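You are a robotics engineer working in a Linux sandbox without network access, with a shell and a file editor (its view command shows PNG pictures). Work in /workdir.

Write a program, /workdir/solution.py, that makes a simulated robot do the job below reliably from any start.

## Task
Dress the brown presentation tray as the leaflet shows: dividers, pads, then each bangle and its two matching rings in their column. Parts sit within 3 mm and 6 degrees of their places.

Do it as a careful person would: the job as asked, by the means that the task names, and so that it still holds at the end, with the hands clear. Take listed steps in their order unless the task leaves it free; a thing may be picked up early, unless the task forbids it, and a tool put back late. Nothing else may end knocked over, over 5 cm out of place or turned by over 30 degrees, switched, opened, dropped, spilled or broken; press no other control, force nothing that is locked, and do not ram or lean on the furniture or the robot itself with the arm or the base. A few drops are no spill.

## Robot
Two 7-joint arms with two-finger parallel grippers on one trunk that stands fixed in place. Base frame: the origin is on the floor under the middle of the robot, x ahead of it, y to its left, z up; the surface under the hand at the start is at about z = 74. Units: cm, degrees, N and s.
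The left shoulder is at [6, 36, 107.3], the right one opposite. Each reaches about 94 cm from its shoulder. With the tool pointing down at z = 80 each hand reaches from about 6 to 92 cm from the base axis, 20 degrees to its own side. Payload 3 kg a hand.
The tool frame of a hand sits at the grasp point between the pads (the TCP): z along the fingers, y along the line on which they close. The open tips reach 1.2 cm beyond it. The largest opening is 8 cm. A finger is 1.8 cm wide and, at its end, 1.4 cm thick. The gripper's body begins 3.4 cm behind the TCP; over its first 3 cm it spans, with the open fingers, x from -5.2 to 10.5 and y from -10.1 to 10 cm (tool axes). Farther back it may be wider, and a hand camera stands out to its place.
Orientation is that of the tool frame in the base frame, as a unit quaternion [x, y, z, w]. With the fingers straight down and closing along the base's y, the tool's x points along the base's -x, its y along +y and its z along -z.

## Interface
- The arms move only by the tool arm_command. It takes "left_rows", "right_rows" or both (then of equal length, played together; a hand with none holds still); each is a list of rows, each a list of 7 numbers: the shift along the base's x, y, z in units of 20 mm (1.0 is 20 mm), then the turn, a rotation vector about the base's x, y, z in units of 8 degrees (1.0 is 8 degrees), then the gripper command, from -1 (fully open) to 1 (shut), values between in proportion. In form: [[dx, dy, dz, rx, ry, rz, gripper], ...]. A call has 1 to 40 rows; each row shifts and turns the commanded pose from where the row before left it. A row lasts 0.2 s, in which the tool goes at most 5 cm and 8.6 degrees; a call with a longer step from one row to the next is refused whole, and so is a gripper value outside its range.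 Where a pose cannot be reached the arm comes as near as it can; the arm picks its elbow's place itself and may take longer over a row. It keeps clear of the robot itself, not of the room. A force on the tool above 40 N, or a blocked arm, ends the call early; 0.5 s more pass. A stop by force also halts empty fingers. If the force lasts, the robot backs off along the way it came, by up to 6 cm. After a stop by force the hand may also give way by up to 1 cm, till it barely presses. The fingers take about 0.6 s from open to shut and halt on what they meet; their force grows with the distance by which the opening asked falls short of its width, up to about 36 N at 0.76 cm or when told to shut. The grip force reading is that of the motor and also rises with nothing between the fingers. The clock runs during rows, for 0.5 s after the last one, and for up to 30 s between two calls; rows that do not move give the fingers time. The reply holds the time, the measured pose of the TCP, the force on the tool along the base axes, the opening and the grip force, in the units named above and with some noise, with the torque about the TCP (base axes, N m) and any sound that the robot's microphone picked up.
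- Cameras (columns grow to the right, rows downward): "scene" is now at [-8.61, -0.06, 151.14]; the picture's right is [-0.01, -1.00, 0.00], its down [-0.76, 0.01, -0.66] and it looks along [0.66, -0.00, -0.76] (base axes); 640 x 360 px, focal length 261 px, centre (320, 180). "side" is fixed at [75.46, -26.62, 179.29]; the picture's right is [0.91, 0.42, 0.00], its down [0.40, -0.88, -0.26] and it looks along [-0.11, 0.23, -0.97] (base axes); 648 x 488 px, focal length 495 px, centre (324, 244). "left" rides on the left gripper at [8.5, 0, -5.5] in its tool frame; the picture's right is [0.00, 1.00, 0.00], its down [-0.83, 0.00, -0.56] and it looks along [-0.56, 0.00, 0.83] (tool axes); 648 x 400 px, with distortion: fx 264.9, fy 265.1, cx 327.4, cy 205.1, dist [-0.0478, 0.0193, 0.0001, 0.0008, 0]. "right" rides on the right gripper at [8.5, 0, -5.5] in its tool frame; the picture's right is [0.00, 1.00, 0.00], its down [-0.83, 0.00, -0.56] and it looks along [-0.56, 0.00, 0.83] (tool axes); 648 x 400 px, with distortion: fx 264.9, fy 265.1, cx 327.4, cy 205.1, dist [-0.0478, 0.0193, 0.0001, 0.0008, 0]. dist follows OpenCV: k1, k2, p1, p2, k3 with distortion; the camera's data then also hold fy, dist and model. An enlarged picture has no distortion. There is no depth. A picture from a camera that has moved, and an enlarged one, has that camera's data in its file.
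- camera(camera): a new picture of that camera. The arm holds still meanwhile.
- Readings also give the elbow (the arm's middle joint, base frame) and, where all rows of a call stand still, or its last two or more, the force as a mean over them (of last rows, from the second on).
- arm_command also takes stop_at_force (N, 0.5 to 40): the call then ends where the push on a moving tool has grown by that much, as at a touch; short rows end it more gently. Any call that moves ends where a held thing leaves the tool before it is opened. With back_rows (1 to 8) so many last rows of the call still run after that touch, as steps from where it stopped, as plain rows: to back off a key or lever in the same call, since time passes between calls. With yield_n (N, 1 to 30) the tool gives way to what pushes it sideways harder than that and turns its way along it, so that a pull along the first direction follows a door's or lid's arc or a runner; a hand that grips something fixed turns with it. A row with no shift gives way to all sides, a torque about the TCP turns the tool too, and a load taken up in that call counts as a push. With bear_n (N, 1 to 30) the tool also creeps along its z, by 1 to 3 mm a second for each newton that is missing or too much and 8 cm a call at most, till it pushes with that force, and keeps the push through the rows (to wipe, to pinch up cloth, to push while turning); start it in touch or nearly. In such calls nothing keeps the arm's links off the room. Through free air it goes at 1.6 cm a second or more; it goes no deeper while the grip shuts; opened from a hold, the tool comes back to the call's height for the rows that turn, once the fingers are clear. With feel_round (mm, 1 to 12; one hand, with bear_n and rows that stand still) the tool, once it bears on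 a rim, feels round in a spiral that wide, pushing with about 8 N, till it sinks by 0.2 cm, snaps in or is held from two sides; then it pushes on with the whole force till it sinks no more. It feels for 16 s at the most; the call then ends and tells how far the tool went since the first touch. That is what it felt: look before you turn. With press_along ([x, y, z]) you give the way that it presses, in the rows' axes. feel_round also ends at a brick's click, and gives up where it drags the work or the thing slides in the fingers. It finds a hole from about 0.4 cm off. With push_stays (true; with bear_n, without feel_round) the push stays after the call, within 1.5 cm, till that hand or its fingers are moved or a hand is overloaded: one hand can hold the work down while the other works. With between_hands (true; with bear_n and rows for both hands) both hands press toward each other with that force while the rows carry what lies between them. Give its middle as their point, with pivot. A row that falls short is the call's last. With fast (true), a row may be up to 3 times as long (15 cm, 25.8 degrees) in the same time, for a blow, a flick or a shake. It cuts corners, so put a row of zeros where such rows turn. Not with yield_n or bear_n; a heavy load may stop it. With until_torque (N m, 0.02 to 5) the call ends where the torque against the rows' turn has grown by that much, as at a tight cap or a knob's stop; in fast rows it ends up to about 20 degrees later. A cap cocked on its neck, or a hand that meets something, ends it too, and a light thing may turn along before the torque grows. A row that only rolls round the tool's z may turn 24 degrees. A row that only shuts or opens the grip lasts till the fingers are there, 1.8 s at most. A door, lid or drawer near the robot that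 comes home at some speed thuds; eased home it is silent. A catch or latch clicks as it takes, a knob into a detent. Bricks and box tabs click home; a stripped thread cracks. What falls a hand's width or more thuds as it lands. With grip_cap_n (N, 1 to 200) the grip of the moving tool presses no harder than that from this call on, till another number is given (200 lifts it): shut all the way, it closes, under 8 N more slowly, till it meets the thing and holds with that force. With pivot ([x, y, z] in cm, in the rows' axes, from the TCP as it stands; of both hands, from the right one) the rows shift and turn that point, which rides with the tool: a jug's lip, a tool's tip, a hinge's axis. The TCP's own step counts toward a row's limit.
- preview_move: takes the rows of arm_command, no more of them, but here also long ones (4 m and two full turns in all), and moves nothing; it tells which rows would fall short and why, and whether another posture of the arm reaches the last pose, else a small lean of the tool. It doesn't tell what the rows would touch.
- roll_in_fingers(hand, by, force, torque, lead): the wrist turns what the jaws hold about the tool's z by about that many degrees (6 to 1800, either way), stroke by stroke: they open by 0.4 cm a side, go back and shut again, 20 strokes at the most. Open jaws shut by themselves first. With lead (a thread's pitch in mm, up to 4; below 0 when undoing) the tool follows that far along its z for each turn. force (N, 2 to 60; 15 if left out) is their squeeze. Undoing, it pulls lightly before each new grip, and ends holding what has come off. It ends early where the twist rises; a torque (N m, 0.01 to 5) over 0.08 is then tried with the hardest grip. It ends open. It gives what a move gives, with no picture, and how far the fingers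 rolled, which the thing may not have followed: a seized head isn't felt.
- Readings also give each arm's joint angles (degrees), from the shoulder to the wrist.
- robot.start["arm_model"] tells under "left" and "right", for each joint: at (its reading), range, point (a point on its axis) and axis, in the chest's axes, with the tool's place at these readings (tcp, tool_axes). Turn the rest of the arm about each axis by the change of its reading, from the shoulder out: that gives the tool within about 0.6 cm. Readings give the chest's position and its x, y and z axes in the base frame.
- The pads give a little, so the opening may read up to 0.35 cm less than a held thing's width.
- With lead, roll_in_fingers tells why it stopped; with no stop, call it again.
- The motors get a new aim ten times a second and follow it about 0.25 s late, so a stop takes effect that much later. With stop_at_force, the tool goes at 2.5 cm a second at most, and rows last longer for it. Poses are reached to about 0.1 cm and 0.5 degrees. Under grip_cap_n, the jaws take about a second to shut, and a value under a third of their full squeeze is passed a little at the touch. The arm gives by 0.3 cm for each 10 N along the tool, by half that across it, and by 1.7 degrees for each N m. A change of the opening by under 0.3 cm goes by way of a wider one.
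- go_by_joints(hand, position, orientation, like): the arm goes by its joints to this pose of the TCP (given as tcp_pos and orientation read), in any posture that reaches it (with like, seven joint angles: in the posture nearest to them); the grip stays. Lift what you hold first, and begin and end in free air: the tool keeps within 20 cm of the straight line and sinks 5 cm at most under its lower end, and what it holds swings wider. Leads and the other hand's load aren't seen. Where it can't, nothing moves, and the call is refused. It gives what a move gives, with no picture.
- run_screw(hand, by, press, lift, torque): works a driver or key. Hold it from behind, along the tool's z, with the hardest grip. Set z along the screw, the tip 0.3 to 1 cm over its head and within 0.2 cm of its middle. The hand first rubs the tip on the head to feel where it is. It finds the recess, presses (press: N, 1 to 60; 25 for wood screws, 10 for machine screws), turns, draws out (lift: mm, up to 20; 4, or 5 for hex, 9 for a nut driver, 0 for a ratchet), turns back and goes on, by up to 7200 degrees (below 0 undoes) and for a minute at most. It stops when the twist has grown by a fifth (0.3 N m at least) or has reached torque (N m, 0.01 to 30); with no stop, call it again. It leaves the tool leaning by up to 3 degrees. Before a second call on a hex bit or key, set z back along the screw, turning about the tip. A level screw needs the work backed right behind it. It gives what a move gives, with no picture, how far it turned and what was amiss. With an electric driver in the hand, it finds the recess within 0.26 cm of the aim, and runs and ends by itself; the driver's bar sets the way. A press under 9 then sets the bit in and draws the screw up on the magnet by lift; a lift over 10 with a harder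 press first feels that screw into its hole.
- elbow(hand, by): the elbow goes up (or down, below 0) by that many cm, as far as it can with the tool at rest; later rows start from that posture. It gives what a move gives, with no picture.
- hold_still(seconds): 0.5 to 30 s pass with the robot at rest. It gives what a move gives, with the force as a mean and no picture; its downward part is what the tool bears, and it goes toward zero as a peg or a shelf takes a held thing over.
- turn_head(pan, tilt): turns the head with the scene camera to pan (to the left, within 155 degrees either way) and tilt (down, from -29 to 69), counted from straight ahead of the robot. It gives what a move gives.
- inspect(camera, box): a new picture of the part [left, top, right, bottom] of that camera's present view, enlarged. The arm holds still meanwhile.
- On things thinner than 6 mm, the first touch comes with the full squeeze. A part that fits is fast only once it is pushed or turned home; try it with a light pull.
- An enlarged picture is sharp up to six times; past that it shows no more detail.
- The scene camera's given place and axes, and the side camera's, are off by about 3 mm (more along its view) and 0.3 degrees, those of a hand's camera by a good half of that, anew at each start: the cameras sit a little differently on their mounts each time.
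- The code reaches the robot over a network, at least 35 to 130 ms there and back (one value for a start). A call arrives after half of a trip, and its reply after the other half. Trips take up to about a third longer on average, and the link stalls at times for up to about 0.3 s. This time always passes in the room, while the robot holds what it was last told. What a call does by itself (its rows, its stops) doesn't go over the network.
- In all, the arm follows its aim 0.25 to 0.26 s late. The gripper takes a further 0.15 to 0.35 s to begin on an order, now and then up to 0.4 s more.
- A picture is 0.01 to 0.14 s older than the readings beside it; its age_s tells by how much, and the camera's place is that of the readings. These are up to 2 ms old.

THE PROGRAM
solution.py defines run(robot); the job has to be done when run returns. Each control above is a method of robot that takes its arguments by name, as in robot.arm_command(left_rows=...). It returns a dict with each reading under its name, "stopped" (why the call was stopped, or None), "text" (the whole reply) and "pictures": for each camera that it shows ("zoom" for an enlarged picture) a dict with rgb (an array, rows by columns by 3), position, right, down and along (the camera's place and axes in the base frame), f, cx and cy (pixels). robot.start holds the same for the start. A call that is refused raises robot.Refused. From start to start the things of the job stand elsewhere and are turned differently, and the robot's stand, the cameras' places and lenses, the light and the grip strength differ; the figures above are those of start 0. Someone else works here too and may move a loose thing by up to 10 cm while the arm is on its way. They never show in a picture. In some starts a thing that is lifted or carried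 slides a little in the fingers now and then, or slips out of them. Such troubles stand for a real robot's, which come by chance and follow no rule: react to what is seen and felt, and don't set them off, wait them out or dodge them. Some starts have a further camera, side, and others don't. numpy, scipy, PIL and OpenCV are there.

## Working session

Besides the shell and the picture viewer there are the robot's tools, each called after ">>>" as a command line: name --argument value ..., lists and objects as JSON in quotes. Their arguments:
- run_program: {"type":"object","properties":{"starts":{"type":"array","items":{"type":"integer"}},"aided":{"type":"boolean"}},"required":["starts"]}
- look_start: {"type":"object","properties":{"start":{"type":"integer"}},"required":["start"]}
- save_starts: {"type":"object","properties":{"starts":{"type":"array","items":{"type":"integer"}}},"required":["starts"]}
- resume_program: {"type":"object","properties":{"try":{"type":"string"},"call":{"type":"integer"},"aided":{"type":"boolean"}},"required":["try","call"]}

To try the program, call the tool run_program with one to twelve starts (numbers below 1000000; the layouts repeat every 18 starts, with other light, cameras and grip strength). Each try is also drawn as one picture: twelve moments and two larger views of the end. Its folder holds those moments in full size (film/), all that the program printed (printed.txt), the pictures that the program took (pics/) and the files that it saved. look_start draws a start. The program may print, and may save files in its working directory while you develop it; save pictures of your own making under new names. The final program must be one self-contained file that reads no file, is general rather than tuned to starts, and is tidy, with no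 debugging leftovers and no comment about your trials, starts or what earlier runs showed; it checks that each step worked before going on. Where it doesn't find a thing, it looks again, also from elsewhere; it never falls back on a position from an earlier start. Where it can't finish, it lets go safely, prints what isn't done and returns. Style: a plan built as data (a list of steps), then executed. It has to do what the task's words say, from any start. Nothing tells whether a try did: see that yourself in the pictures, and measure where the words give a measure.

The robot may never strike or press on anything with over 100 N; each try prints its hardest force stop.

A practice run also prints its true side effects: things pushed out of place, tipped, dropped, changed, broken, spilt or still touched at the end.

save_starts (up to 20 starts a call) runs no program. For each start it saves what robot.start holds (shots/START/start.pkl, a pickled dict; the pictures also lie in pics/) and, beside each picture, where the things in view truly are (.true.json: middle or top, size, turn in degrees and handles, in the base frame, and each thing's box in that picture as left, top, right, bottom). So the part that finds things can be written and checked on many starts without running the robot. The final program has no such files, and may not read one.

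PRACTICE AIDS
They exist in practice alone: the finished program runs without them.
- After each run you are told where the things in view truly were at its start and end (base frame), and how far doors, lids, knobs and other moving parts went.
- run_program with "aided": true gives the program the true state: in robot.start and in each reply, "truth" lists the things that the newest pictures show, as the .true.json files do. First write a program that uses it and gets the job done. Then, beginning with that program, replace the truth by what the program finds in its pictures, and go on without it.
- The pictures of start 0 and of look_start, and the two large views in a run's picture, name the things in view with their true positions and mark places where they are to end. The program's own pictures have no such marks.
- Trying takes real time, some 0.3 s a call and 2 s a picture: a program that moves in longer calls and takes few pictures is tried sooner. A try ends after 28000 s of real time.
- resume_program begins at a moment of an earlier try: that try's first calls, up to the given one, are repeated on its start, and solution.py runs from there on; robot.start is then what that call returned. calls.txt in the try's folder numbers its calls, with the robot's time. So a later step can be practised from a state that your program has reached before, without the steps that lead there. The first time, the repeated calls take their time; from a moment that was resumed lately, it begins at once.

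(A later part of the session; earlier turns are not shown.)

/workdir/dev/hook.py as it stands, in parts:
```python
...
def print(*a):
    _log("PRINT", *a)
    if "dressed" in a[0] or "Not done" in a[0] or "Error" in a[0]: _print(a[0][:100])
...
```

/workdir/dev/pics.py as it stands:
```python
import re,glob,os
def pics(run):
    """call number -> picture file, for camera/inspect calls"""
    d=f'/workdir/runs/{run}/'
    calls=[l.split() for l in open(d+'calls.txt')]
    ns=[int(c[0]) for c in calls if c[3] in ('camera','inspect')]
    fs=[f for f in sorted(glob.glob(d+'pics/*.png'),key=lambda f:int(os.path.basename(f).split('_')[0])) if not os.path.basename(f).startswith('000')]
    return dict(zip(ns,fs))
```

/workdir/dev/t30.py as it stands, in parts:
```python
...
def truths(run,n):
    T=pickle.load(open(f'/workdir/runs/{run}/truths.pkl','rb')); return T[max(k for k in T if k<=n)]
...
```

```bash
cd /workdir && cat dev/hook.py && cat dev/lg.sh dev/build.sh && cat dev/ed.py && ls runs | tail -12
```

```text
# ---------------- DEV HOOK (not part of the final program)
import time as _time, traceback as _tb, pickle as _pk
_LOG = open("log.txt", "w")
_print = print
def print(*a):
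    _log("PRINT", *a)
    if "dressed" in a[0] or "Not done" in a[0] or "Error" in a[0]: _print(a[0][:100])
np.set_printoptions(precision=2, suppress=True, linewidth=200)
_S = {"t": 0, "truth": [], "n": 0, "pic": 0}
def _log(*a):
    _LOG.write(f"[{_S['n']} {_S['t']:.0f}s] " + " ".join(str(x) for x in a) + "\n"); _LOG.flush()
def _p(T):
    return f"{T[:3,3]} yaw {yaw_of(T):.1f} tilt {tilt_of(T):.1f}"
def _true(kind, T):
    mid = apply(T, (kind.shape.low + kind.shape.high) / 2 * [1, 1, 1])
    c = [t for t in _S["truth"] if t["name"].endswith(kind.name)]
    if not c: return ""
    t = min(c, key=lambda t: np.linalg.norm(np.array(t["centre"]) - mid))
    return f"est-true {mid - np.array(t['centre'])}" + (f" TILT {t['tilt']} z {t['centre'][2]}" if t.get("tilt", 0) > 3 else "")
def _true_off(st):
    d = [t for t in _S["truth"] if "divider" in t["name"] and abs(t["centre"][2] - 76.75) < 0.12]
    L, Sh = [t for t in d if "long" in t["name"]], sorted([t for t in d if "short" in t["name"]], key=lambda t: t["centre"][1])
    if not L or len(Sh) < 2: return ""
    a, b = np.array(Sh[0]["centre"]), np.array(Sh[1]["centre"])
    T = pose([L[0]["centre"][0], (a[1] + b[1]) / 2, 75.5], yaw=np.mean([wrapped(t.get("yaw", 0), 90) for t in d]))
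    mid = apply(T @ st.goal, (st.kind.shape.low + st.kind.shape.high) / 2)
    c = [np.array(t["centre"]) - mid for t in _S["truth"] if t["name"].endswith(st.kind.name)]
    return f"TRUE {min(c, key=np.linalg.norm)}" if c else ""
class _Robot:
    def __init__(s, r): s._r = r; s.start = r.start; s.Refused = r.Refused
    def __getattr__(s, k):
        f = getattr(s._r, k)
        def call(**kw):
            _S["n"] += 1
            r = f(**kw)
            _S["t"] = r.get("time_s", _S["t"])
            if r.get("truth"):
                _S["truth"] = r["truth"] if isinstance(r["truth"], list) else r["truth"].get("things", [])
                if k == "camera": _S.setdefault("truths", {})[_S["n"]] = _S["truth"]
            if r.get("stopped") and "as much as was asked" not in r["stopped"] and "sank and bears" not in r["stopped"]: _log("STOP", r["stopped"][:260])
            if "feel_round" in kw: _log("feel:", [l[-32:] for l in r["text"].split("\n") if "first touch" in l], "sank" in (r["stopped"] or ""))
            if k == "preview_move" and "fall short" in r["text"]: _log("preview", r["text"][:200])
            snd = [l for l in r.get("text", "").split("\n") if "sound" in l.lower() or "heard" in l.lower()]
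            if snd: _log("SOUND", snd)
            return r
        return call
def _wrap(cls, name, after):
    f = getattr(cls, name)
    def g(self, *a, **k):
        r = f(self, *a, **k); after(self, r, *a, **k); return r
    setattr(cls, name, g)
_refine = refine
def refine(shape, *a, **k):
    f = _refine(shape, *a, **k); _S.setdefault("fits", []).append(f); del _S["fits"][:-6]; return f
def _q(n): return [round(f.quality, 2) for f in _S["fits"][-n:]]
_calibrate = calibrate
def calibrate(*a):
    r = _calibrate(*a); _log("calib", _p(r[0].pose), f"q {r[0].quality:.2f}", r[1]); return r
_wrap(Bench, "find_furniture", lambda s, r: _log("tray", _p(s.tray.pose), "mat", s.mat and _p(s.mat.pose), "leaflet", s.leaflet and _p(s.leaflet.pose)))
_wrap(Job, "find_tray_again", lambda s, r: _log("AGAIN moved", r, _p(s.bench.tray.pose), _q(1)))
_wrap(Bench, "survey", lambda s, r, *a, **k: _log("survey", len(s.loose), "; ".join(f"{t.colour[0]}{t.kind.name[0]} {t.place[0]:.0f},{t.place[1]:.0f} {t.quality:.2f}" for t in s.loose if t.kind in a[0])))
_wrap(Job, "choose", lambda s, r, t, g: _log("  choose", r[0].hand.side, f"cost {r[0].cost:.1f}/{r[0].grasp.cost:.1f} pick", _p(r[0].pick), "put", _p(r[0].put), "" if r[1] else "RELAY", "FLAT" * r[0].grasp.hold.flat))
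_wrap(Job, "sight", lambda s, r, t, v: _log("  sight", f"{_p(t.pose)} q {t.quality:.2f} " + _true(t.kind, t.pose)))
_wrap(Job, "locate", lambda s, r, t, v: _log("  near", r, _p(t.pose), _q(2), _true(t.kind, t.pose)))
_wrap(Job, "measure_hold", lambda s, r, t, m, h, v, **k: _log("  held", difference(h, r), "w", m.hand.width, _q(2), _true(t.kind, t.pose)))
_wrap(Job, "hand_over", lambda s, r, t, m, h, g: _log("  handed", _p(t.pose), _q(2), _true(t.kind, t.pose)))
_wrap(Job, "set_down", lambda s, r, t, m, H: _log("  aside", _p(t.pose)))
_wrap(Job, "draw", lambda s, r, t, m: _log("  draw", m.hand.side, f"cost {m.cost:.1f}", _p(m.pick), m.put[:3, 3]))
_wrap(Bench, "follow_tray", lambda s, r, v: _log("    tray", r, _p(s.tray.pose), _q(2), round(_S["fits"][-1].seen, 2)))
_wrap(Hand, "feel", lambda s, r, T, *a: _log("    feel", r, "off", s.place - T[:3, 3], "f", s.force))
_wrap(Job, "press_home", lambda s, r, m, T, *a: _log("  pressed", r, "off", m.hand.place - T[:3, 3], difference(T, m.hand.pose)[3:]))
_wrap(Job, "in_place", lambda s, r, st, t, h: _log("  in_place", st.name, r, difference(s.bench.tray.pose @ st.goal, nearest_copy(t.kind, t.pose, s.bench.tray.pose @ st.goal)), f"q {t.quality:.2f}", _true_off(st)))
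def _sits(s, r, st, t, v, sl):
    if _S.get("review"): _log("  review", st.name, r, len(v), _q(2), round(_S["fits"][-2].seen, 2), difference(s.bench.tray.pose @ st.goal, t.pose), _true_off(st))
_wrap(Job, "sits_right", _sits)
_rev = Job.review
def _review(self):
    _S["review"] = True; _log("REVIEW"); _pk.dump(_dump(self), open(f"state_{_S['n']}.pkl", "wb"))
    try: _rev(self)
    except Exception: _log(_tb.format_exc()[-900:]); raise
    finally: _S["review"] = False
Job.review = _review
_wrap(Bench, "find_tray", lambda s, r: _log("head tray", _p(r), _q(1)))
_raise = Hand.raise_elbow
def _raise_elbow(s):
    n, e = _S["n"], s.elbow; _raise(s)
    if _S["n"] > n: _log("    elbow", s.side, e, s.elbow)
Hand.raise_elbow = _raise_elbow
def _took(s, r, m, way=None):
    _log("  took w", m.hand.width, "err", difference(m.pick, m.hand.pose)[:3], "f", m.hand.force)
    rng = _S.setdefault("rng", np.random.default_rng(int(abs(m.hand.robot.start["left_contact_force"][0]) * 1000 + m.hand.white[0] * 1e5 + 1e6) + DEV.get("seed", 0)))
    drops = DEV.get("drop", lambda *a: 0)
    if way is None and rng.random() < drops(_S["step"], _S["tries"], _S.setdefault("variant", rng.random())):
        _S["drop"] = int(rng.integers(*DEV.get("rows", (1, 9))))
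_wrap(Job, "take", _took)
_take0 = Job.take
def _take1(s, m, *a):
    ang = DEV.get("swivel", lambda *a: 0)(_S["step"], _S["tries"], _S.get("variant", 0.5)) if m.grasp.hold.droop and not a else 0
    if ang:
        C = m.pick @ inverse(m.grasp.frame) @ m.grasp.hold.contact
        m = m._replace(pick=C @ pose(axes=turn([0, ang, 0])) @ inverse(C) @ m.pick); _log("FORCED SWIVEL", ang)
    return _take0(s, m, *a)
Job.take = _take1
_put0 = Job.put
def _put1(s, t, m, h, g):
    rng = _S["rng"]
    if t.kind is RING and _S["tries"] == 0 and rng.random() < DEV.get("strip", lambda v: 0)(_S["variant"]):
        st = [x for x in s.bench.plan if x.kind is RING_PAD][rng.integers(3)]
        P = apply(s.bench.tray.pose @ st.goal, [rng.choice([-1, 1]) * rng.uniform(1.9, 2.4), rng.uniform(-2.4, 2.4), 4.9])
        H = shifted(m.put, P - (m.put @ h)[:3, 3]); s.travel(m.hand, H); m.hand.grip(3.6); m.hand.opening = 0; m.hand.width = 0.0
        _log("FORCED DROP strip", P); raise Trouble("forced drop")
    return _put0(s, t, m, h, g)
Job.put = _put1
_ease = Job.ease_off
def _ease_off(hand, target):
    if DEV.get("miss") and "bangle" in _S["step"] and _S["tries"] == 0:
        a = _S["rng"].random() * 6.3; target = shifted(target, DEV["miss"] * np.array([np.cos(a), np.sin(a), 0])); _log("FORCED MISS")
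    _ease(hand, target)
Job.ease_off = staticmethod(_ease_off)
_play = Hand.play
def _play2(s, poses, **o):
    k = _S.pop("drop", None)
    if k is None: return _play(s, poses, **o)
    poses = poses[:k + 3]; k = min(k, len(poses) - 1); rows = s.rows([s.aim] + poses)
    for row in rows[k:]: row[6] = max(1 - 2 * (s.width + 0.8) / 8, -1)
    s.read(s.robot.arm_command(**{s.side + "_rows": rows})); s.aim = s.pose; _play(s, [s.aim] * 2)
    _log("FORCED DROP row", k, poses[k][:3, 3]); s.width = 0.0
    return "forced drop"
Hand.play = _play2
_KINDS = {k.name: k for k in (*DIVIDERS, *PADS, *BANDS, TRAY, MAT, LEAFLET, RACK, STAND)}
def _enc(v):
    if isinstance(v, Thing): return ("THING", v.kind.name, v.pose, v.colour, v.quality)
    if isinstance(v, list): return [_enc(x) for x in v]
    if isinstance(v, dict): return {k: _enc(x) for k, x in v.items() if k not in ("robot", "overview", "plan")}
    return v
def _dec(v):
    if isinstance(v, tuple) and len(v) and isinstance(v[0], str) and v[0] == "THING": return Thing(_KINDS[v[1]], *v[2:])
    if isinstance(v, list): return [_dec(x) for x in v]
    if isinstance(v, dict): return {k: _dec(x) for k, x in v.items()}
    return v
def _dump(job): return {"bench": _enc(vars(job.bench)), "hands": [_enc(vars(h)) for h in job.hands], "n": _S["n"]}
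def _resume(code):
    import base64
    st = _pk.loads(base64.b64decode(code)); _S["n"] = st["n"]
    init = Job.__init__
    def _init(self, robot, plan):
        dummy = {"rgb": np.full((40, 40, 3), 128, np.uint8)}
        robot.start = dict(robot.start, pictures={"left": dummy, "right": dummy, "scene": dummy})
        init(self, robot, plan)
        vars(self.bench).update(_dec(st["bench"]))
        for h, v in zip(self.hands, st["hands"]): vars(h).update(_dec(v))
        self.bench.overview = View(robot.camera(camera="scene")["pictures"]["scene"], self.bench.mount, self.bench.white)
    Job.__init__ = _init; Job.prepare = lambda self: None
_att = Job.attempt
def _attempt(self, step):
    _log("STEP", step.name, f"cpu {_time.process_time():.0f}")
    _S["tries"] = _S.get("tries", 0) + 1 if _S.get("step") == step.name else 0; _S["step"] = step.name
    if DEV.get("stop", lambda *a: 0)(step.name, _S.get("variant", 0.5), _S["t"]): raise KeyboardInterrupt("dev stop")
    _pk.dump(_dump(self), open(f"state_{_S['n']}.pkl", "wb"))
    try: return _att(self, step)
    except Exception as e:
        _log("TROUBLE", e, "" if isinstance(e, Trouble) else _tb.format_exc()[-900:]); _S["troubles"] = _S.get("troubles", 0) + 1
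        if _S["troubles"] >= DEV.get("troubles", 99): raise KeyboardInterrupt("dev stop")
        raise
Job.attempt = _attempt
DEV = {}
#EXTRA
_run = run
def run(robot):
    try: _run(_Robot(robot))
    except (Exception, KeyboardInterrupt):
        _log(_tb.format_exc()); print(_tb.format_exc()[-60:])
    _pk.dump(_S.get("truths", {}), open("truths.pkl", "wb"))
    _log("END cpu", _time.process_time())
#!/bin/bash
# lg.sh RUNDIR [grep pattern] ; env FROM, TO = call numbers
awk -v a=${FROM:-0} -v b=${TO:-99999} '/^\[[0-9]+ /{n=substr($1,2)+0; if(n>=a&&n<=b)print}' /workdir/runs/$1/log.txt | grep -E "${2:-.}" | sed 's/  */ /g; s/\[ /[/g; s/ \]/]/g; s/\([][ -]\)0\./\1./g' | cut -c1-${W:-200}
#!/bin/bash
# build.sh [dev ["extra python"]]
cd /workdir
cat src/[a-y]_*.py > solution.py
if [ "$1" = dev ]; then python - "$2" <<'PY'
import sys
open('/workdir/solution.py','a').write(open('/workdir/dev/hook.py').read().replace('#EXTRA',sys.argv[1]))
PY
fi
python -m py_compile solution.py && wc -l solution.py
def sub(p,*pairs):
    p='/workdir/'+p; s=open(p).read()
    for a,b in zip(pairs[::2],pairs[1::2]):
        assert s.count(a)==1,(p,a,s.count(a))
        s=s.replace(a,b)
    open(p,'w').write(s)
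018_start103
018_start104
018_start105
018_start106
018_start107
018_start109
018_start112
019_start110
019_start111
019_start113
019_start114
019_start115
```

```bash
cd /workdir && W=170 FROM=365 TO=520 dev/lg.sh 019_start111 | head -120
```

```text
[366 690s] tray True [67.51 -.05 75.47] yaw .3 tilt .1 [.51, .78] .67
[366 690s] sight [63.18 9.07 79.13] yaw 90.3 tilt .1 q .51 est-true [-.52 1.67 3.67]
[367 690s] choose left cost 1.1/0.0 pick [61.38 9.06 81.83] yaw .3 tilt .1 put [71.12 1.8 78.19] yaw -89.6 tilt .0 
[369 695s] tray True [67.49 -.04 75.49] yaw .3 tilt .1 [.78, .8] .67
[369 695s] near False [63.18 9.07 79.13] yaw 90.3 tilt .1 [.32, .17] est-true [-.52 1.67 3.67]
[370 695s] choose left cost 1.0/0.0 pick [61.38 9.06 81.83] yaw .3 tilt .1 put [71.12 1.8 78.19] yaw -89.6 tilt .0 
[372 697s] tray True [67.48 -.05 75.51] yaw .2 tilt .1 [.52, .78] .71
[372 697s] sight [62.06 7.99 79.18] yaw .3 tilt .3 q .51 est-true [-1.65 .6 3.72]
[373 697s] choose left cost .8/0.0 pick [62.04 9.8 81.87] yaw -89.7 tilt .3 put [71.12 1.8 78.19] yaw -89.6 tilt .0 
[375 702s] tray True [67.5 -.05 75.5] yaw .2 tilt .1 [.78, .78] .71
[375 702s] near False [62.06 7.99 79.18] yaw .3 tilt .3 [.31, .1] est-true [-1.65 .6 3.72]
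[376 702s] choose left cost .6/0.0 pick [62.04 9.8 81.87] yaw -89.7 tilt .3 put [71.12 1.8 78.19] yaw -89.6 tilt .0 
[378 704s] tray True [67.49 -.04 75.5] yaw .3 tilt .1 [.51, .76] .63
[378 704s] sight [63.26 9.62 79.81] yaw 90.3 tilt .4 q .54 est-true [-.45 2.23 4.35]
[378 704s] TROUBLE it doesn't show clearly 
[378 704s] PRINT middle ring pad: it doesn't show clearly
[378 704s] STEP middle ring pad cpu 114
[381 708s] tray True [67.48 .01 75.5] yaw .3 tilt .2 [.47, .75] .73
[381 708s] sight [70.59 8.2 78.61] yaw 3.3 tilt 9.1 q .47 est-true [6.6 .66 3.12]
[382 708s] choose left cost 1.9/0.0 pick [70.09 9.8 81.38] yaw -86.7 tilt 9.1 put [71.23 1.82 78.2] yaw -89.7 tilt .2 
[384 726s] tray True [67.49 -.06 75.48] yaw .3 tilt .3 [.11, .79] .72
[384 726s] sight [64.12 8.76 77.37] yaw .2 tilt .5 q .46 est-true [.43 1.35 1.91]
[385 726s] choose left cost .6/0.0 pick [64.12 10.54 80.08] yaw -89.8 tilt .5 put [71.23 1.82 78.2] yaw -89.7 tilt .2 
[387 732s] tray True [67.5 -.04 75.5] yaw .3 tilt .4 [.79, .79] .72
[387 732s] near True [63.69 8.47 76.41] yaw -.0 tilt .7 [.41, .47] est-true [.01 1.05 .95]
[389 737s] feel False off [-. . -.09] f [-.8 -.1 -.2]
[390 738s] took w 1.32 err [-. .01 -.1] f [.4 -.2 -.1]
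[392 741s] tray True [67.48 -.06 75.51] yaw .2 tilt .6 [.47, .85] .58
[392 741s] held [.05 -1.12 -.97 -.42 -.15 .11] w 1.32 [.42, .5] est-true [.06 -.03 -.06]
[394 746s] feel True off [.03 -.03 .51] f [.4 .4 .8]
[394 746s] pressed True off [.03 -.03 .11] [.21 -.15 -.13]
[398 750s] tray True [67.48 -.06 75.49] yaw .3 tilt .8 [.5, .8] .87
[398 750s] in_place middle ring pad True [.06 .09 -. .04 -.02 .] q .59 TRUE [.05 .1 -.04]
[398 750s] STEP right ring pad cpu 135
[399 750s] choose left cost .8/0.0 pick [45.04 26.81 76.67] yaw -23.7 tilt .2 put [63.77 -5.77 78.19] yaw -89.7 tilt .8 
[401 754s] sight [46.5 26.08 73.97] yaw 66.4 tilt .2 q .68 est-true [-.01 .07 .01]
[403 756s] near True [46.56 26.06 73.9] yaw 66.4 tilt .2 [.67, .7] est-true [.05 .06 -.06]
[403 756s] FORCED SWIVEL -14
[405 761s] feel False off [-.01 .11 -.01] f [-.2 -.6 .1]
[406 762s] took w 1.43 err [-.05 .09 .01] f [-.5 . -.1]
[408 768s] tray True [67.47 -. 75.53] yaw .2 tilt 1.1 [.7, .87] .49
[408 768s] held [.04 .59 -.31 13.44 -.08 -.5] w 1.43 [.46, .38] est-true [-.02 -.03 .03] TILT 14 z 84.1
[410 774s] feel False off [.14 -.02 .36] f [-.7 -.7 1.6]
[410 774s] pressed True off [.14 -.02 -.04] [.18 -.14 -.12]
[414 778s] tray True [67.46 .04 75.54] yaw .2 tilt 1.6 [.38, .84] .49
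[414 778s] in_place right ring pad True [.12 .06 -.03 -.05 -.16 .21] q .73 TRUE [.05 -.05 -.04]
[414 778s] STEP red bangle cpu 138
[415 778s] choose left cost .7/0.0 pick [53.13 14.93 76.52] yaw -90.1 tilt 1.3 put [71.19 7.55 79.43] yaw -89.8 tilt 1.6 
[416 780s] elbow left [34.58 31.45 122.1] [29.65 22.74 125.58]
[418 782s] sight [52.71 14.84 75.77] yaw -.1 tilt .1 q .66 est-true [.01 .04 -.03]
[420 785s] near True [52.69 14.8 75.74] yaw -.1 tilt .0 [.64, .67] est-true [-.01 -. -.06]
[422 790s] feel False off [-. .15 -.09] f [1. -.3 .1]
[423 791s] took w 6.43 err [-.15 -. -.09] f [-.1 -.1 -.4]
[424 794s] STOP stopped in row 13 (left hand): the held thing left the tool; the commanded pose is now the measured one
[427 799s] TROUBLE stopped in row 13 (left hand): the held thing left the tool 
[427 799s] PRINT red bangle: stopped in row 13 (left hand): the held thing left the tool
[427 799s] STEP red bangle cpu 140
[430 802s] tray True [67.5 .01 75.51] yaw .2 tilt 2.2 [.3, .73] .83
[430 802s] sight [63.87 8.75 77.27] yaw -89.8 tilt 19.3 q .77 est-true [.07 .05 -.03] TILT 19 z 77.3
[431 802s] choose left cost 13.2/0.8 pick [63.86 8.6 78.] yaw -75.1 tilt 11.7 put [71.19 7.63 79.53] yaw -74.8 tilt 8.3 
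[433 813s] tray True [67.48 .02 75.49] yaw .2 tilt 3.2 [.51, .79] .82
[433 813s] sight [63.79 8.77 77.27] yaw -89.9 tilt 20.2 q .83 est-true [-.01 .07 -.03] TILT 19 z 77.3
[435 814s] tray True [67.48 .02 75.5] yaw .2 tilt 4.5 [.79, .76] .82
[435 814s] near True [63.8 8.79 77.34] yaw -89.9 tilt 20.2 [.4, .84] est-true [. .09 .04] TILT 19 z 77.3
[436 814s] choose left cost 13.4/0.0 pick [63.81 8.53 78.04] yaw -74.9 tilt 20.2 put [71.22 7.53 79.4] yaw -74.8 tilt 2.2 
[438 822s] tray True [67.48 .02 75.5] yaw .2 tilt 6.3 [.84, .75] .82
[438 822s] near True [63.81 8.79 77.34] yaw -89.9 tilt 20.1 [.4, .82] est-true [.01 .09 .04] TILT 19 z 77.3
[440 826s] feel True off [-.01 -.09 1.12] f [.1 -.5 .8]
[443 830s] TROUBLE the fingers met something on the way down 
[443 830s] PRINT red bangle: the fingers met something on the way down
[443 830s] STEP red bangle cpu 155
[444 830s] choose left cost 16.8/2.4 pick [63.6 8.76 78.06] yaw -47.8 tilt 16.7 put [71. 7.77 79.74] yaw -44.8 tilt 24.7 
[446 839s] tray True [67.51 .01 75.52] yaw .3 tilt 9.0 [.62, .62] .76
[446 839s] sight [63.85 8.76 77.31] yaw -89.8 tilt 20.0 q .78 est-true [.05 .06 .01] TILT 19 z 77.3
[448 841s] tray True [67.51 -. 75.5] yaw .3 tilt 12.6 [.62, .62] .75
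[448 841s] near True [63.83 8.76 77.33] yaw -89.9 tilt 19.8 [.43, .76] est-true [.03 .06 .03] TILT 19 z 77.3
[449 841s] choose left cost 16.1/2.4 pick [63.62 8.73 78.05] yaw -47.7 tilt 16.4 put [71. 7.77 79.74] yaw -44.8 tilt 24.7 
[450 841s] tray True [67.51 -. 75.5] yaw .3 tilt 17.8 [.62, .62] .74
[450 841s] near True [63.82 8.77 77.33] yaw -89.9 tilt 19.8 [.42, .76] est-true [.02 .07 .03] TILT 19 z 77.3
[452 852s] feel True off [.04 -.02 1.82] f [-.9 . -1.1]
[455 855s] TROUBLE the fingers met something on the way down 
[455 855s] PRINT red bangle: the fingers met something on the way down
[455 855s] STEP red bangle cpu 171
[456 855s] choose left cost 16.6/1.6 pick [63.88 8.71 78.08] yaw -104.1 tilt 6.2 put [71.29 7.94 79.53] yaw -104.7 tilt 23.7 
[458 864s] tray True [67.5 -. 75.49] yaw .2 tilt 25.0 [.52, .78] .79
[458 864s] sight [63.8 8.75 77.28] yaw -90.0 tilt 20.0 q .84 est-true [. .05 -.02] TILT 19 z 77.3
[460 866s] tray True [67.5 -.01 75.5] yaw .2 tilt 34.7 [.78, .78] .8
[460 866s] near True [63.81 8.77 77.35] yaw -90.0 tilt 20.1 [.38, .83] est-true [.01 .07 .05] TILT 19 z 77.3
[461 866s] choose left cost 9.8/1.6 pick [63.86 8.71 78.09] yaw -104.3 tilt 6.0 put [71.29 7.94 79.53] yaw -104.7 tilt 23.7 
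[462 866s] tray True [67.5 -.01 75.5] yaw .2 tilt 47.5 [.83, .78] .77
[462 866s] near True [63.8 8.76 77.34] yaw -90.0 tilt 20.0 [.43, .84] est-true [. .06 .04] TILT 19 z 77.3
[464 876s] feel True off [.05 .02 2.28] f [1.1 -.4 .8]
[467 879s] TROUBLE the fingers met something on the way down 
[467 879s] PRINT red bangle: the fingers met something on the way down
[467 879s] STEP red bangle cpu 184
[468 879s] choose left cost 9.7/0.0 pick [63.8 8.5 78.04] yaw -105.0 tilt 20.0 put [71.4 9.42 78.58] yaw -104.8 tilt 47.5 
[470 887s] tray True [67.51 .02 75.49] yaw .2 tilt 62.9 [.53, .83] .58
[470 887s] sight [63.82 8.78 77.3] yaw -90.0 tilt 20.5 q .82 est-true [.02 .08 .] TILT 19 z 77.3
[472 888s] near True [63.81 8.74 77.27] yaw -90.0 tilt 19.5 [.5, .74] est-true [.01 .04 -.03] TILT 19 z 77.3
[473 888s] choose left cost 8.5/0.0 pick [63.81 8.49 77.98] yaw -75.0 tilt 19.5 put [71.4 9.42 78.58] yaw -74.8 tilt 47.5 
[475 897s] near True [63.83 8.75 77.32] yaw -90.0 tilt 19.7 [.54, .83] est-true [.03 .05 .02] TILT 19 z 77.3
[477 901s] feel True off [-.03 . 1.17] f [.2 1.4 .]
[480 905s] TROUBLE the fingers met something on the way down 
[480 905s] PRINT red bangle: the fingers met something on the way down
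[480 905s] STEP red bangle cpu 197
[480 905s] TROUBLE no hand can bring it there 
[480 905s] PRINT red bangle: no hand can bring it there
[480 905s] STEP red bangle cpu 203
[483 913s] TROUBLE it isn't where it was 
[483 913s] PRINT red bangle: it isn't where it was
[483 913s] STEP red bangle cpu 209
[490 922s] survey 9 gb 77,21 .67; yb 85,35 .68; rb 65,9 .41
[490 922s] TROUBLE no hand can bring it there 
[490 922s] PRINT red bangle: no hand can bring it there
[490 922s] STEP yellow bangle cpu 221
[490 922s] TROUBLE no hand can bring it there 
[490 922s] PRINT yellow bangle: no hand can bring it there
[490 922s] STEP yellow bangle cpu 224
[493 944s] TROUBLE it isn't where it was 
[493 944s] PRINT yellow bangle: it isn't where it was
```

```bash
cd /workdir && W=170 FROM=300 TO=366 dev/lg.sh 019_start111 | head -80; ls runs/019_start111 | head -30; ls runs/019_start111/pics | wc -l
```

```text
[300 565s] choose left cost 4.1/0.0 pick [53.78 37.28 77.87] yaw -34.5 tilt .2 put [71.23 -7.58 78.39] yaw -44.7 tilt .1 
[302 569s] sight [53.67 37.25 74.97] yaw 9.9 tilt .0 q .64 est-true [.07 .05 .01]
[304 572s] near True [53.63 37.26 74.94] yaw 10.4 tilt .2 [.66, .73] est-true [.03 .07 -.02]
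[306 576s] feel False off [. -.04 -.04] f [.3 -.9 -.4]
[307 578s] took w 4.71 err [.02 -.04 -.04] f [.5 -.3 -.6]
[309 584s] tray True [67.45 -.11 75.5] yaw .2 tilt .1 [.73, .79] .47
[309 584s] held [.01 .09 -.03 .72 -.24 .08] w 4.71 [.68, .68] est-true [.06 .03 -.07]
[311 589s] feel True off [.07 -.05 .33] f [. .9 -.3]
[311 589s] pressed True off [.07 -.05 -.07] [.11 -.45 -.16]
[315 593s] tray True [67.49 -.07 75.52] yaw .2 tilt .1 [.68, .88] .57
[315 593s] in_place right bangle pad True [-.03 .02 -.02 .03 .05 -.37] q .79 TRUE [-.05 .05 -.04]
[315 593s] STEP left ring pad cpu 78
[316 593s] choose left cost .5/0.0 pick [65.21 29.98 77.66] yaw -89.9 tilt .5 put [63.71 9.22 78.22] yaw -89.8 tilt .1 
[318 597s] sight [65.04 28.16 74.97] yaw -.0 tilt .2 q .72 est-true [.04 .06 .01]
[320 599s] near True [65.03 28.1 74.89] yaw -.1 tilt .3 [.72, .72] est-true [.04 .01 -.07]
[320 599s] FORCED SWIVEL 14
[322 604s] feel False off [-.03 -.01 .05] f [-.5 .3 .2]
[323 605s] took w 1.41 err [-. -.03 .04] f [. -.1 -1.2]
[325 608s] tray True [67.49 -.08 75.5] yaw .2 tilt .0 [.72, .77] .43
[325 608s] held [.04 -.47 .33 -8.11 -.21 .22] w 1.41 [.43, .49] est-true [.03 -.19 -.22] TILT 14 z 85.1
[327 614s] feel True off [.02 -.01 .47] f [-.4 -1.2 .5]
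[327 614s] pressed True off [.02 -.01 .07] [-.05 -.04 -.33]
[331 619s] tray True [67.48 -.03 75.46] yaw .3 tilt .1 [.49, .84] .68
[331 619s] in_place left ring pad True [.04 -.02 -. . -.06 .06] q .49 TRUE [-.05 .05 -.04]
[331 619s] STEP middle ring pad cpu 80
[333 624s] elbow left [-7.83 43.23 135.92] [-7.74 41.39 136.5]
[334 624s] choose right cost 1.0/0.0 pick [45.83 -7.26 76.43] yaw 11.1 tilt 8.3 put [71.24 -1.82 78.16] yaw 90.3 tilt .1 
[336 628s] sight [47.58 -6.77 74.36] yaw 101.1 tilt 8.8 q .63 est-true [-.02 .05 -.12] TILT 9 z 76.5
[338 630s] near False [47.58 -6.77 74.36] yaw 101.1 tilt 8.8 [.35, .07] est-true [1.48 -4.75 .38]
[339 630s] choose right cost 1.0/0.0 pick [45.44 -7.22 76.75] yaw 11.1 tilt 8.8 put [71.24 -1.82 78.16] yaw 90.3 tilt .1 
[340 632s] elbow right [25.16 -31.5 133.49] [23.92 -29.66 133.83]
[342 634s] sight [45.69 -2.06 73.97] yaw 95.0 tilt .3 q .61 est-true [-.12 .04 .01]
[343 634s] choose right cost 1.1/0.0 pick [43.88 -2.21 76.66] yaw 5.0 tilt .3 put [71.24 -1.82 78.16] yaw 90.3 tilt .1 
[345 640s] near True [45.75 -2.04 73.88] yaw 95.1 tilt .4 [.6, .64] est-true [-.06 .06 -.08]
[347 645s] feel False off [-.06 -.02 .04] f [1. -1. -.1]
[348 647s] took w 1.44 err [-.06 -.01 .02] f [1.3 .6 .4]
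[349 649s] STOP stopped in row 9 (right hand): the held thing left the tool; the commanded pose is now the measured one
[352 653s] TROUBLE stopped in row 9 (right hand): the held thing left the tool 
[352 653s] PRINT middle ring pad: stopped in row 9 (right hand): the held thing left the tool
[352 653s] STEP middle ring pad cpu 87
[355 655s] tray True [67.38 -.02 75.48] yaw .4 tilt .0 [.28, .72] .48
[355 655s] sight [62.04 6.13 77.85] yaw -93.7 tilt 5.2 q .50 est-true [-1.76 -1.11 2.38]
[357 677s] choose left cost 1.5/0.0 pick [60.12 6.45 80.44] yaw -3.7 tilt 5.2 put [71.12 1.8 78.19] yaw -89.6 tilt .0 
[358 678s] elbow left [-7.74 41.39 136.5] [-7.76 37.64 137.01]
[360 683s] tray True [67.47 -.04 75.52] yaw .3 tilt .0 [.39, .73] .73
[360 683s] sight [62.33 7.78 78.82] yaw -179.7 tilt .3 q .47 est-true [-1.38 .38 3.36]
[361 683s] choose left cost .8/0.0 pick [62.31 9.59 81.51] yaw -89.7 tilt .3 put [71.12 1.8 78.19] yaw -89.6 tilt .0 
[363 687s] tray True [67.49 -.06 75.52] yaw .3 tilt .1 [.73, .76] .73
[363 687s] near False [62.33 7.78 78.82] yaw -179.7 tilt .3 [.31, .12] est-true [-1.38 .38 3.36]
[364 687s] choose left cost .6/0.0 pick [62.31 9.59 81.51] yaw -89.7 tilt .3 put [71.12 1.8 78.19] yaw -89.6 tilt .0 
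[366 690s] tray True [67.51 -.05 75.47] yaw .3 tilt .1 [.51, .78] .67
[366 690s] sight [63.18 9.07 79.13] yaw 90.3 tilt .1 q .51 est-true [-.52 1.67 3.67]
calls.txt
film
film.png
log.txt
pics
printed.txt
solution.py
state_114.pkl
state_132.pkl
state_150.pkl
state_168.pkl
state_186.pkl
state_197.pkl
state_220.pkl
state_242.pkl
state_265.pkl
state_282.pkl
state_299.pkl
state_315.pkl
state_331.pkl
state_352.pkl
state_378.pkl
state_398.pkl
state_41.pkl
state_414.pkl
state_427.pkl
state_443.pkl
state_455.pkl
state_467.pkl
state_480.pkl
276
```

```bash
cd /workdir && cat dev/t28.py; cat dev/t30.py; cat dev/t15.py | head -70; sed -n 347,358p runs/019_start111/calls.txt | cut -c1-220
```

```text
from t15 import *
def raw(run,n):
    im=np.array(Image.open(pics(run)[n]).convert('RGB')); o=np.zeros((400,648,3),np.uint8); o[:im.shape[0],:im.shape[1]]=im[:400]; return o
if __name__=='__main__':
    sheet([raw(a.split(':')[0],int(a.split(':')[1])) for a in sys.argv[1:]],cols=2)
from t15 import *
def truths(run,n):
    T=pickle.load(open(f'/workdir/runs/{run}/truths.pkl','rb')); return T[max(k for k in T if k<=n)]
if __name__=='__main__':
  for run in ('015_start14','015_start1','015_start11'):
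    j=job_at(run,60); tr=truth(int(run[9:]))
    for t in j.bench.loose:
        c=[np.array(x['centre']) for x in tr if x['name'].endswith(t.kind.name)]
        e=min((t.place-x for x in c),key=np.linalg.norm)
        if t.kind is RING and t.colour!='green': print(e,end=' ')
    print()
  ims=[]
  for run,n,c in (('015_start14',389,(66.6,-15.2,77.4)),('015_start1',385,(71.8,-3.3,76.9))):
    j=full_job(run,n); b=j.bench; v=view_at(run,n,j); th=min(b.matching(RING,'red'),key=lambda t:t.quality); print(th.place,th.quality,[t for t in truths(run,n) if 'red resin ring' in t['name'] and abs(t['centre'][0]-c[0])<1])
    bl=b.blockers(th)
    heaped=np.vstack([b.places_near(th.place,12,.3,.4+l) for l in (.5,2,3.5)]); heaped=heaped[np.linalg.norm(heaped[:,:2]-c[:2],axis=1)<3]
    for turns in turns_of(RING,True):
      for s,T in search(RING.shape,v,turns,heaped,.3,bl,2,1.17):
        f=refine_at_rest(RING.shape,T,[v],(.6,.6,.8,8,8,4),bl); t=Thing(RING,f.pose)
        print(round(s,2),f.pose[:3,3],round(tilt_of(f.pose)),round(f.quality,2),round(f.seen,2),[o.kind.name for o in bl if clash(t,o)],colour_of(t,v,bl)); ims.append(crop(v,[(RING.shape,f.pose)],c,30,5))
  sheet(ims,cols=4)
from lib import *
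import re,sys
# replay sightings and in_place checks of a run
def state(run,n):
    fs=sorted(glob.glob(f'/workdir/runs/{run}/state_*.pkl'),key=lambda f:int(f.split('_')[-1][:-4]))
    return pickle.load(open([f for f in fs if int(f.split('_')[-1][:-4])<n][-1],'rb'))
K={k.name:k for k in (*DIVIDERS,*PADS,*BANDS,TRAY,MAT,LEAFLET,RACK,STAND)}
def dec(v):
    if isinstance(v,tuple) and len(v) and isinstance(v[0],str) and v[0]=='THING': return Thing(K[v[1]],*v[2:])
    if isinstance(v,list): return [dec(x) for x in v]
    if isinstance(v,dict): return {k:dec(x) for k,x in v.items()}
    return v
def job_at(run,n):
    st=state(run,n); j=Job.__new__(Job); b=j.bench=Bench.__new__(Bench); b.holders=[]; vars(b).update(dec(st['bench'])); b.plan=make_plan()
    j.mounts={h['side']:h['mount'] for h in st['hands']}; return j
def view_at(run,n,j):
    f=pics(run)[n]; side=os.path.basename(f)[:-4].split('_')[1]
    return view_of(f,j.mounts.get(side,j.bench.mount))
if __name__=='__main__':
  plan={s.name:s for s in make_plan()}
  for run in sys.argv[1:]:
    for l in open(f'/workdir/runs/{run}/log.txt'):
        m=re.match(r'\[(\d+) \d+s\]   in_place (.*) (True|False) (\[.*?\]) q (\S+) est-true (\[.*\])',l)
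        if m and 'divider' not in m[2]:
            n=int(m[1]); j=job_at(run,n); v=view_at(run,n,j); st=plan[m[2]]; b=j.bench
            old=np.array(m[4][1:-1].split(),float); et=np.array(m[6][1:-1].split(),float)
            b.follow_tray([v]); goal=b.tray.pose@st.goal
            f=refine_at_rest(st.kind.shape,goal,[v],(.3,.3,.4,4,4,2),[b.tray,*b.placed.values()],.05)
            e=difference(goal,nearest_copy(st.kind,f.pose,goal))
            print(run[-1],m[2].ljust(17),old,m[5],'->',e,round(f.quality,2),' est-true',(et+e[:3]-old[:3]))
def full_job(run,n):
    j=job_at(run,n); st=state(run,n); j.hands=[]
    for h in st['hands']:
        H=Hand.__new__(Hand); vars(H).update(dec(h)); j.hands.append(H)
    j.planner=Planner(j.bench,j.hands); return j
347 645.2 s arm_command
348 646.6 s arm_command
349 649.0 s arm_command
350 650.2 s arm_command
351 651.5 s arm_command
352 653.1 s arm_command
353 653.2 s preview_move
354 654.8 s arm_command
355 654.9 s camera
356 676.8 s arm_command
357 676.9 s preview_move
358 678.0 s elbow
```

```bash
cd /workdir/dev && cat lib.py && python t28.py 019_start111:355 019_start111:360 && python - <<'E'
from t30 import *
for n in (355,360,381):
    print(n,[(t['centre'],t.get('tilt')) for t in truths('019_start111',n) if t['name'].endswith('ring pad')])
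E
```

```text
import json,glob,os,pickle,time
from PIL import Image
import cv2
for _f in sorted(glob.glob('/workdir/src/[a-y]_*.py')): exec(compile(open(_f).read(),_f,'exec'))
np.set_printoptions(precision=2,suppress=True,linewidth=160)
def load(f):
    p=json.load(open(f.replace('.png','.json'))); p['rgb']=np.array(Image.open(f).convert('RGB')); return p
def truth(s):
    th={}
    for f in glob.glob(f'/workdir/shots/{s%18}/pics/*.true.json'):
        for t in json.load(open(f))['things']: th[(t['name'],tuple(t['centre']))]=t
    return list(th.values())
def tray_true(s): return np.array([t for t in truth(s) if t['name']=='long divider'][0]['centre'])+[-9.4,27.5,-1.0]
def draw(view,items,col=(0,255,0)):
    im=np.zeros((400,648,3),np.uint8); im[:view.height,:view.width]=view.rgb[:400]
    im[:view.height,:view.width][view.covered[:400]>0]//=2
    for sh,T in items:
        for q in view.outline(sh,T,200)[1]:
            if np.abs(q).max()<5000: cv2.circle(im,tuple(np.round(q).astype(int)),0,col,-1)
    return im
def sheet(ims,f='/workdir/dev/m1.png',cols=3,scale=1):
    ims=list(ims)
    while len(ims)%cols: ims.append(ims[0]*0)
    a=np.vstack([np.hstack(ims[i:i+cols]) for i in range(0,len(ims),cols)])
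    if scale!=1: a=cv2.resize(a,None,fx=scale,fy=scale,interpolation=cv2.INTER_AREA)
    Image.fromarray(a).save(f)
def view_of(f,mount=None):
    d=os.path.dirname(f); cam=os.path.basename(f)[:-4].split('_')[1]; cam='scene' if cam=='zoom' else cam
    return View(load(f),np.zeros(6) if mount is None else np.array(mount),white_of(load(f'{d}/000_{cam}.png')))
def crop(view,items,centre,half=60,z=4):
    c=np.round(view.project(np.array(centre,float))).astype(int); x0=int(np.clip(c[0]-half,0,view.width-2*half)); y0=int(np.clip(c[1]-half,0,view.height-2*half))
    im=cv2.resize(view.rgb[y0:y0+2*half,x0:x0+2*half],None,fx=z,fy=z,interpolation=cv2.INTER_CUBIC)
    for sh,T in items:
        for q in view.outline(sh,T,400)[1]:
            if np.abs(q).max()<5000: cv2.circle(im,tuple(np.round((q-[x0,y0]+.5)*z-.5).astype(int)),1,(0,255,0),-1)
    return im
from pics import pics
355 [([46.5, 26.0, 76.0], 0), ([63.7, 7.4, 77.5], 0), ([45.2, -2.6, 76.9], 113)]
360 [([46.5, 26.0, 76.0], 0), ([63.7, 7.4, 77.5], 0), ([45.2, -2.6, 76.9], 113)]
381 [([46.5, 26.0, 76.0], 0), ([63.7, 7.4, 77.5], 0), ([45.2, -2.6, 76.9], 113)]
```

View /workdir/dev/m1.png

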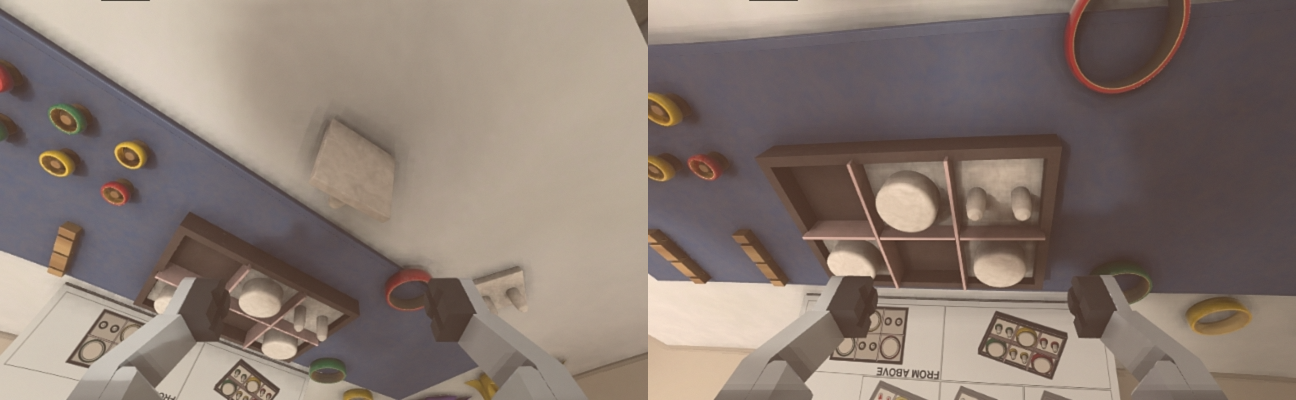

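```bash
cd /workdir && cat dev/stats.py | head -30; for d in runs/*; do [ -f $d/log.txt ] || continue; n=$(grep -c "  took w" $d/log.txt); s=$(grep -E "PRINT.*(left the tool|slipped)" $d/log.txt | sed -E 's/^\[([0-9]+) [0-9]+s\] PRINT ([a-z ]+):.*/\1:\2/' | tr '\n' ';'); echo "$(basename $d) takes=$n $s"; done | awk '$2!="takes=0"' | cut -c1-200
```

```text
import re,sys,glob,numpy as np
np.set_printoptions(precision=2,suppress=True,linewidth=160)
D={}
for pat in sys.argv[1:]:
  for f in sorted(glob.glob(f'/workdir/runs/{pat}*/log.txt')):
    for l in open(f):
        m=re.match(r'\[\d+ \d+s\]   in_place (.*) (True|False) \[(.*?)\] q (\S+)(?: TRUE \[(.*)\])?',l)
        if m:
            k=m[1].split()[-1] if 'pad' not in m[1] else ' '.join(m[1].split()[-2:])
            e=np.array(m[3].split(),float); t=np.array(m[5].split(),float) if m[5] else np.full(3,np.nan)
            D.setdefault(k,[]).append((np.hypot(*e[:2]),np.hypot(*t[:2]) if np.hypot(*t[:2])<1 else np.nan,float(m[4]),m[2]=='True',abs(e[5])))
for k,v in D.items():
    v=np.array(v); print(k.ljust(11),len(v),'est',np.percentile(v[:,0],[50,90,100]),'true',np.nanpercentile(v[:,1],[50,90,100]),'q',np.percentile(v[:,2],[0,10,50]),'ok',v[:,3].mean().round(2),'yaw',v[:,4].max())
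009_start0 takes=1 
010_start0 takes=3 
010_start2 takes=3 
010_start3 takes=4 
011_start0 takes=1 
011_start2 takes=1 
011_start3 takes=1 
011_start5 takes=1 
012_start0 takes=10 
012_start2 takes=10 
012_start3 takes=9 
012_start5 takes=12 
013_start0 takes=18 
013_start1 takes=12 
013_start2 takes=14 
013_start3 takes=20 
013_start4 takes=13 
013_start5 takes=18 
014_start10 takes=3 
014_start6 takes=4 
014_start7 takes=7 
014_start8 takes=4 53:long divider;
014_start9 takes=7 
015_start1 takes=20 231:middle ring pad;
015_start11 takes=23 
015_start12 takes=22 159:right bangle pad;
015_start14 takes=19 
015_start17 takes=25 
016_start13 takes=23 245:yellow bangle;
016_start15 takes=19 491:left yellow ring;
016_start2 takes=13 
016_start3 takes=21 151:right bangle pad;
016_start4 takes=21 
017_start2 takes=1 
018_start100 takes=18 
018_start101 takes=18 
018_start102 takes=22 135:middle bangle pad;167:right bangle pad;246:right ring pad;
018_start103 takes=19 360:left green ring;
018_start104 takes=20 
018_start105 takes=19 218:red bangle;
018_start106 takes=18 
018_start107 takes=2 
018_start109 takes=19 
018_start112 takes=19 
019_start110 takes=22 
019_start111 takes=19 352:middle ring pad;427:red bangle;
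019_start113 takes=20 
019_start114 takes=24 301:green bangle;
019_start115 takes=29 
```

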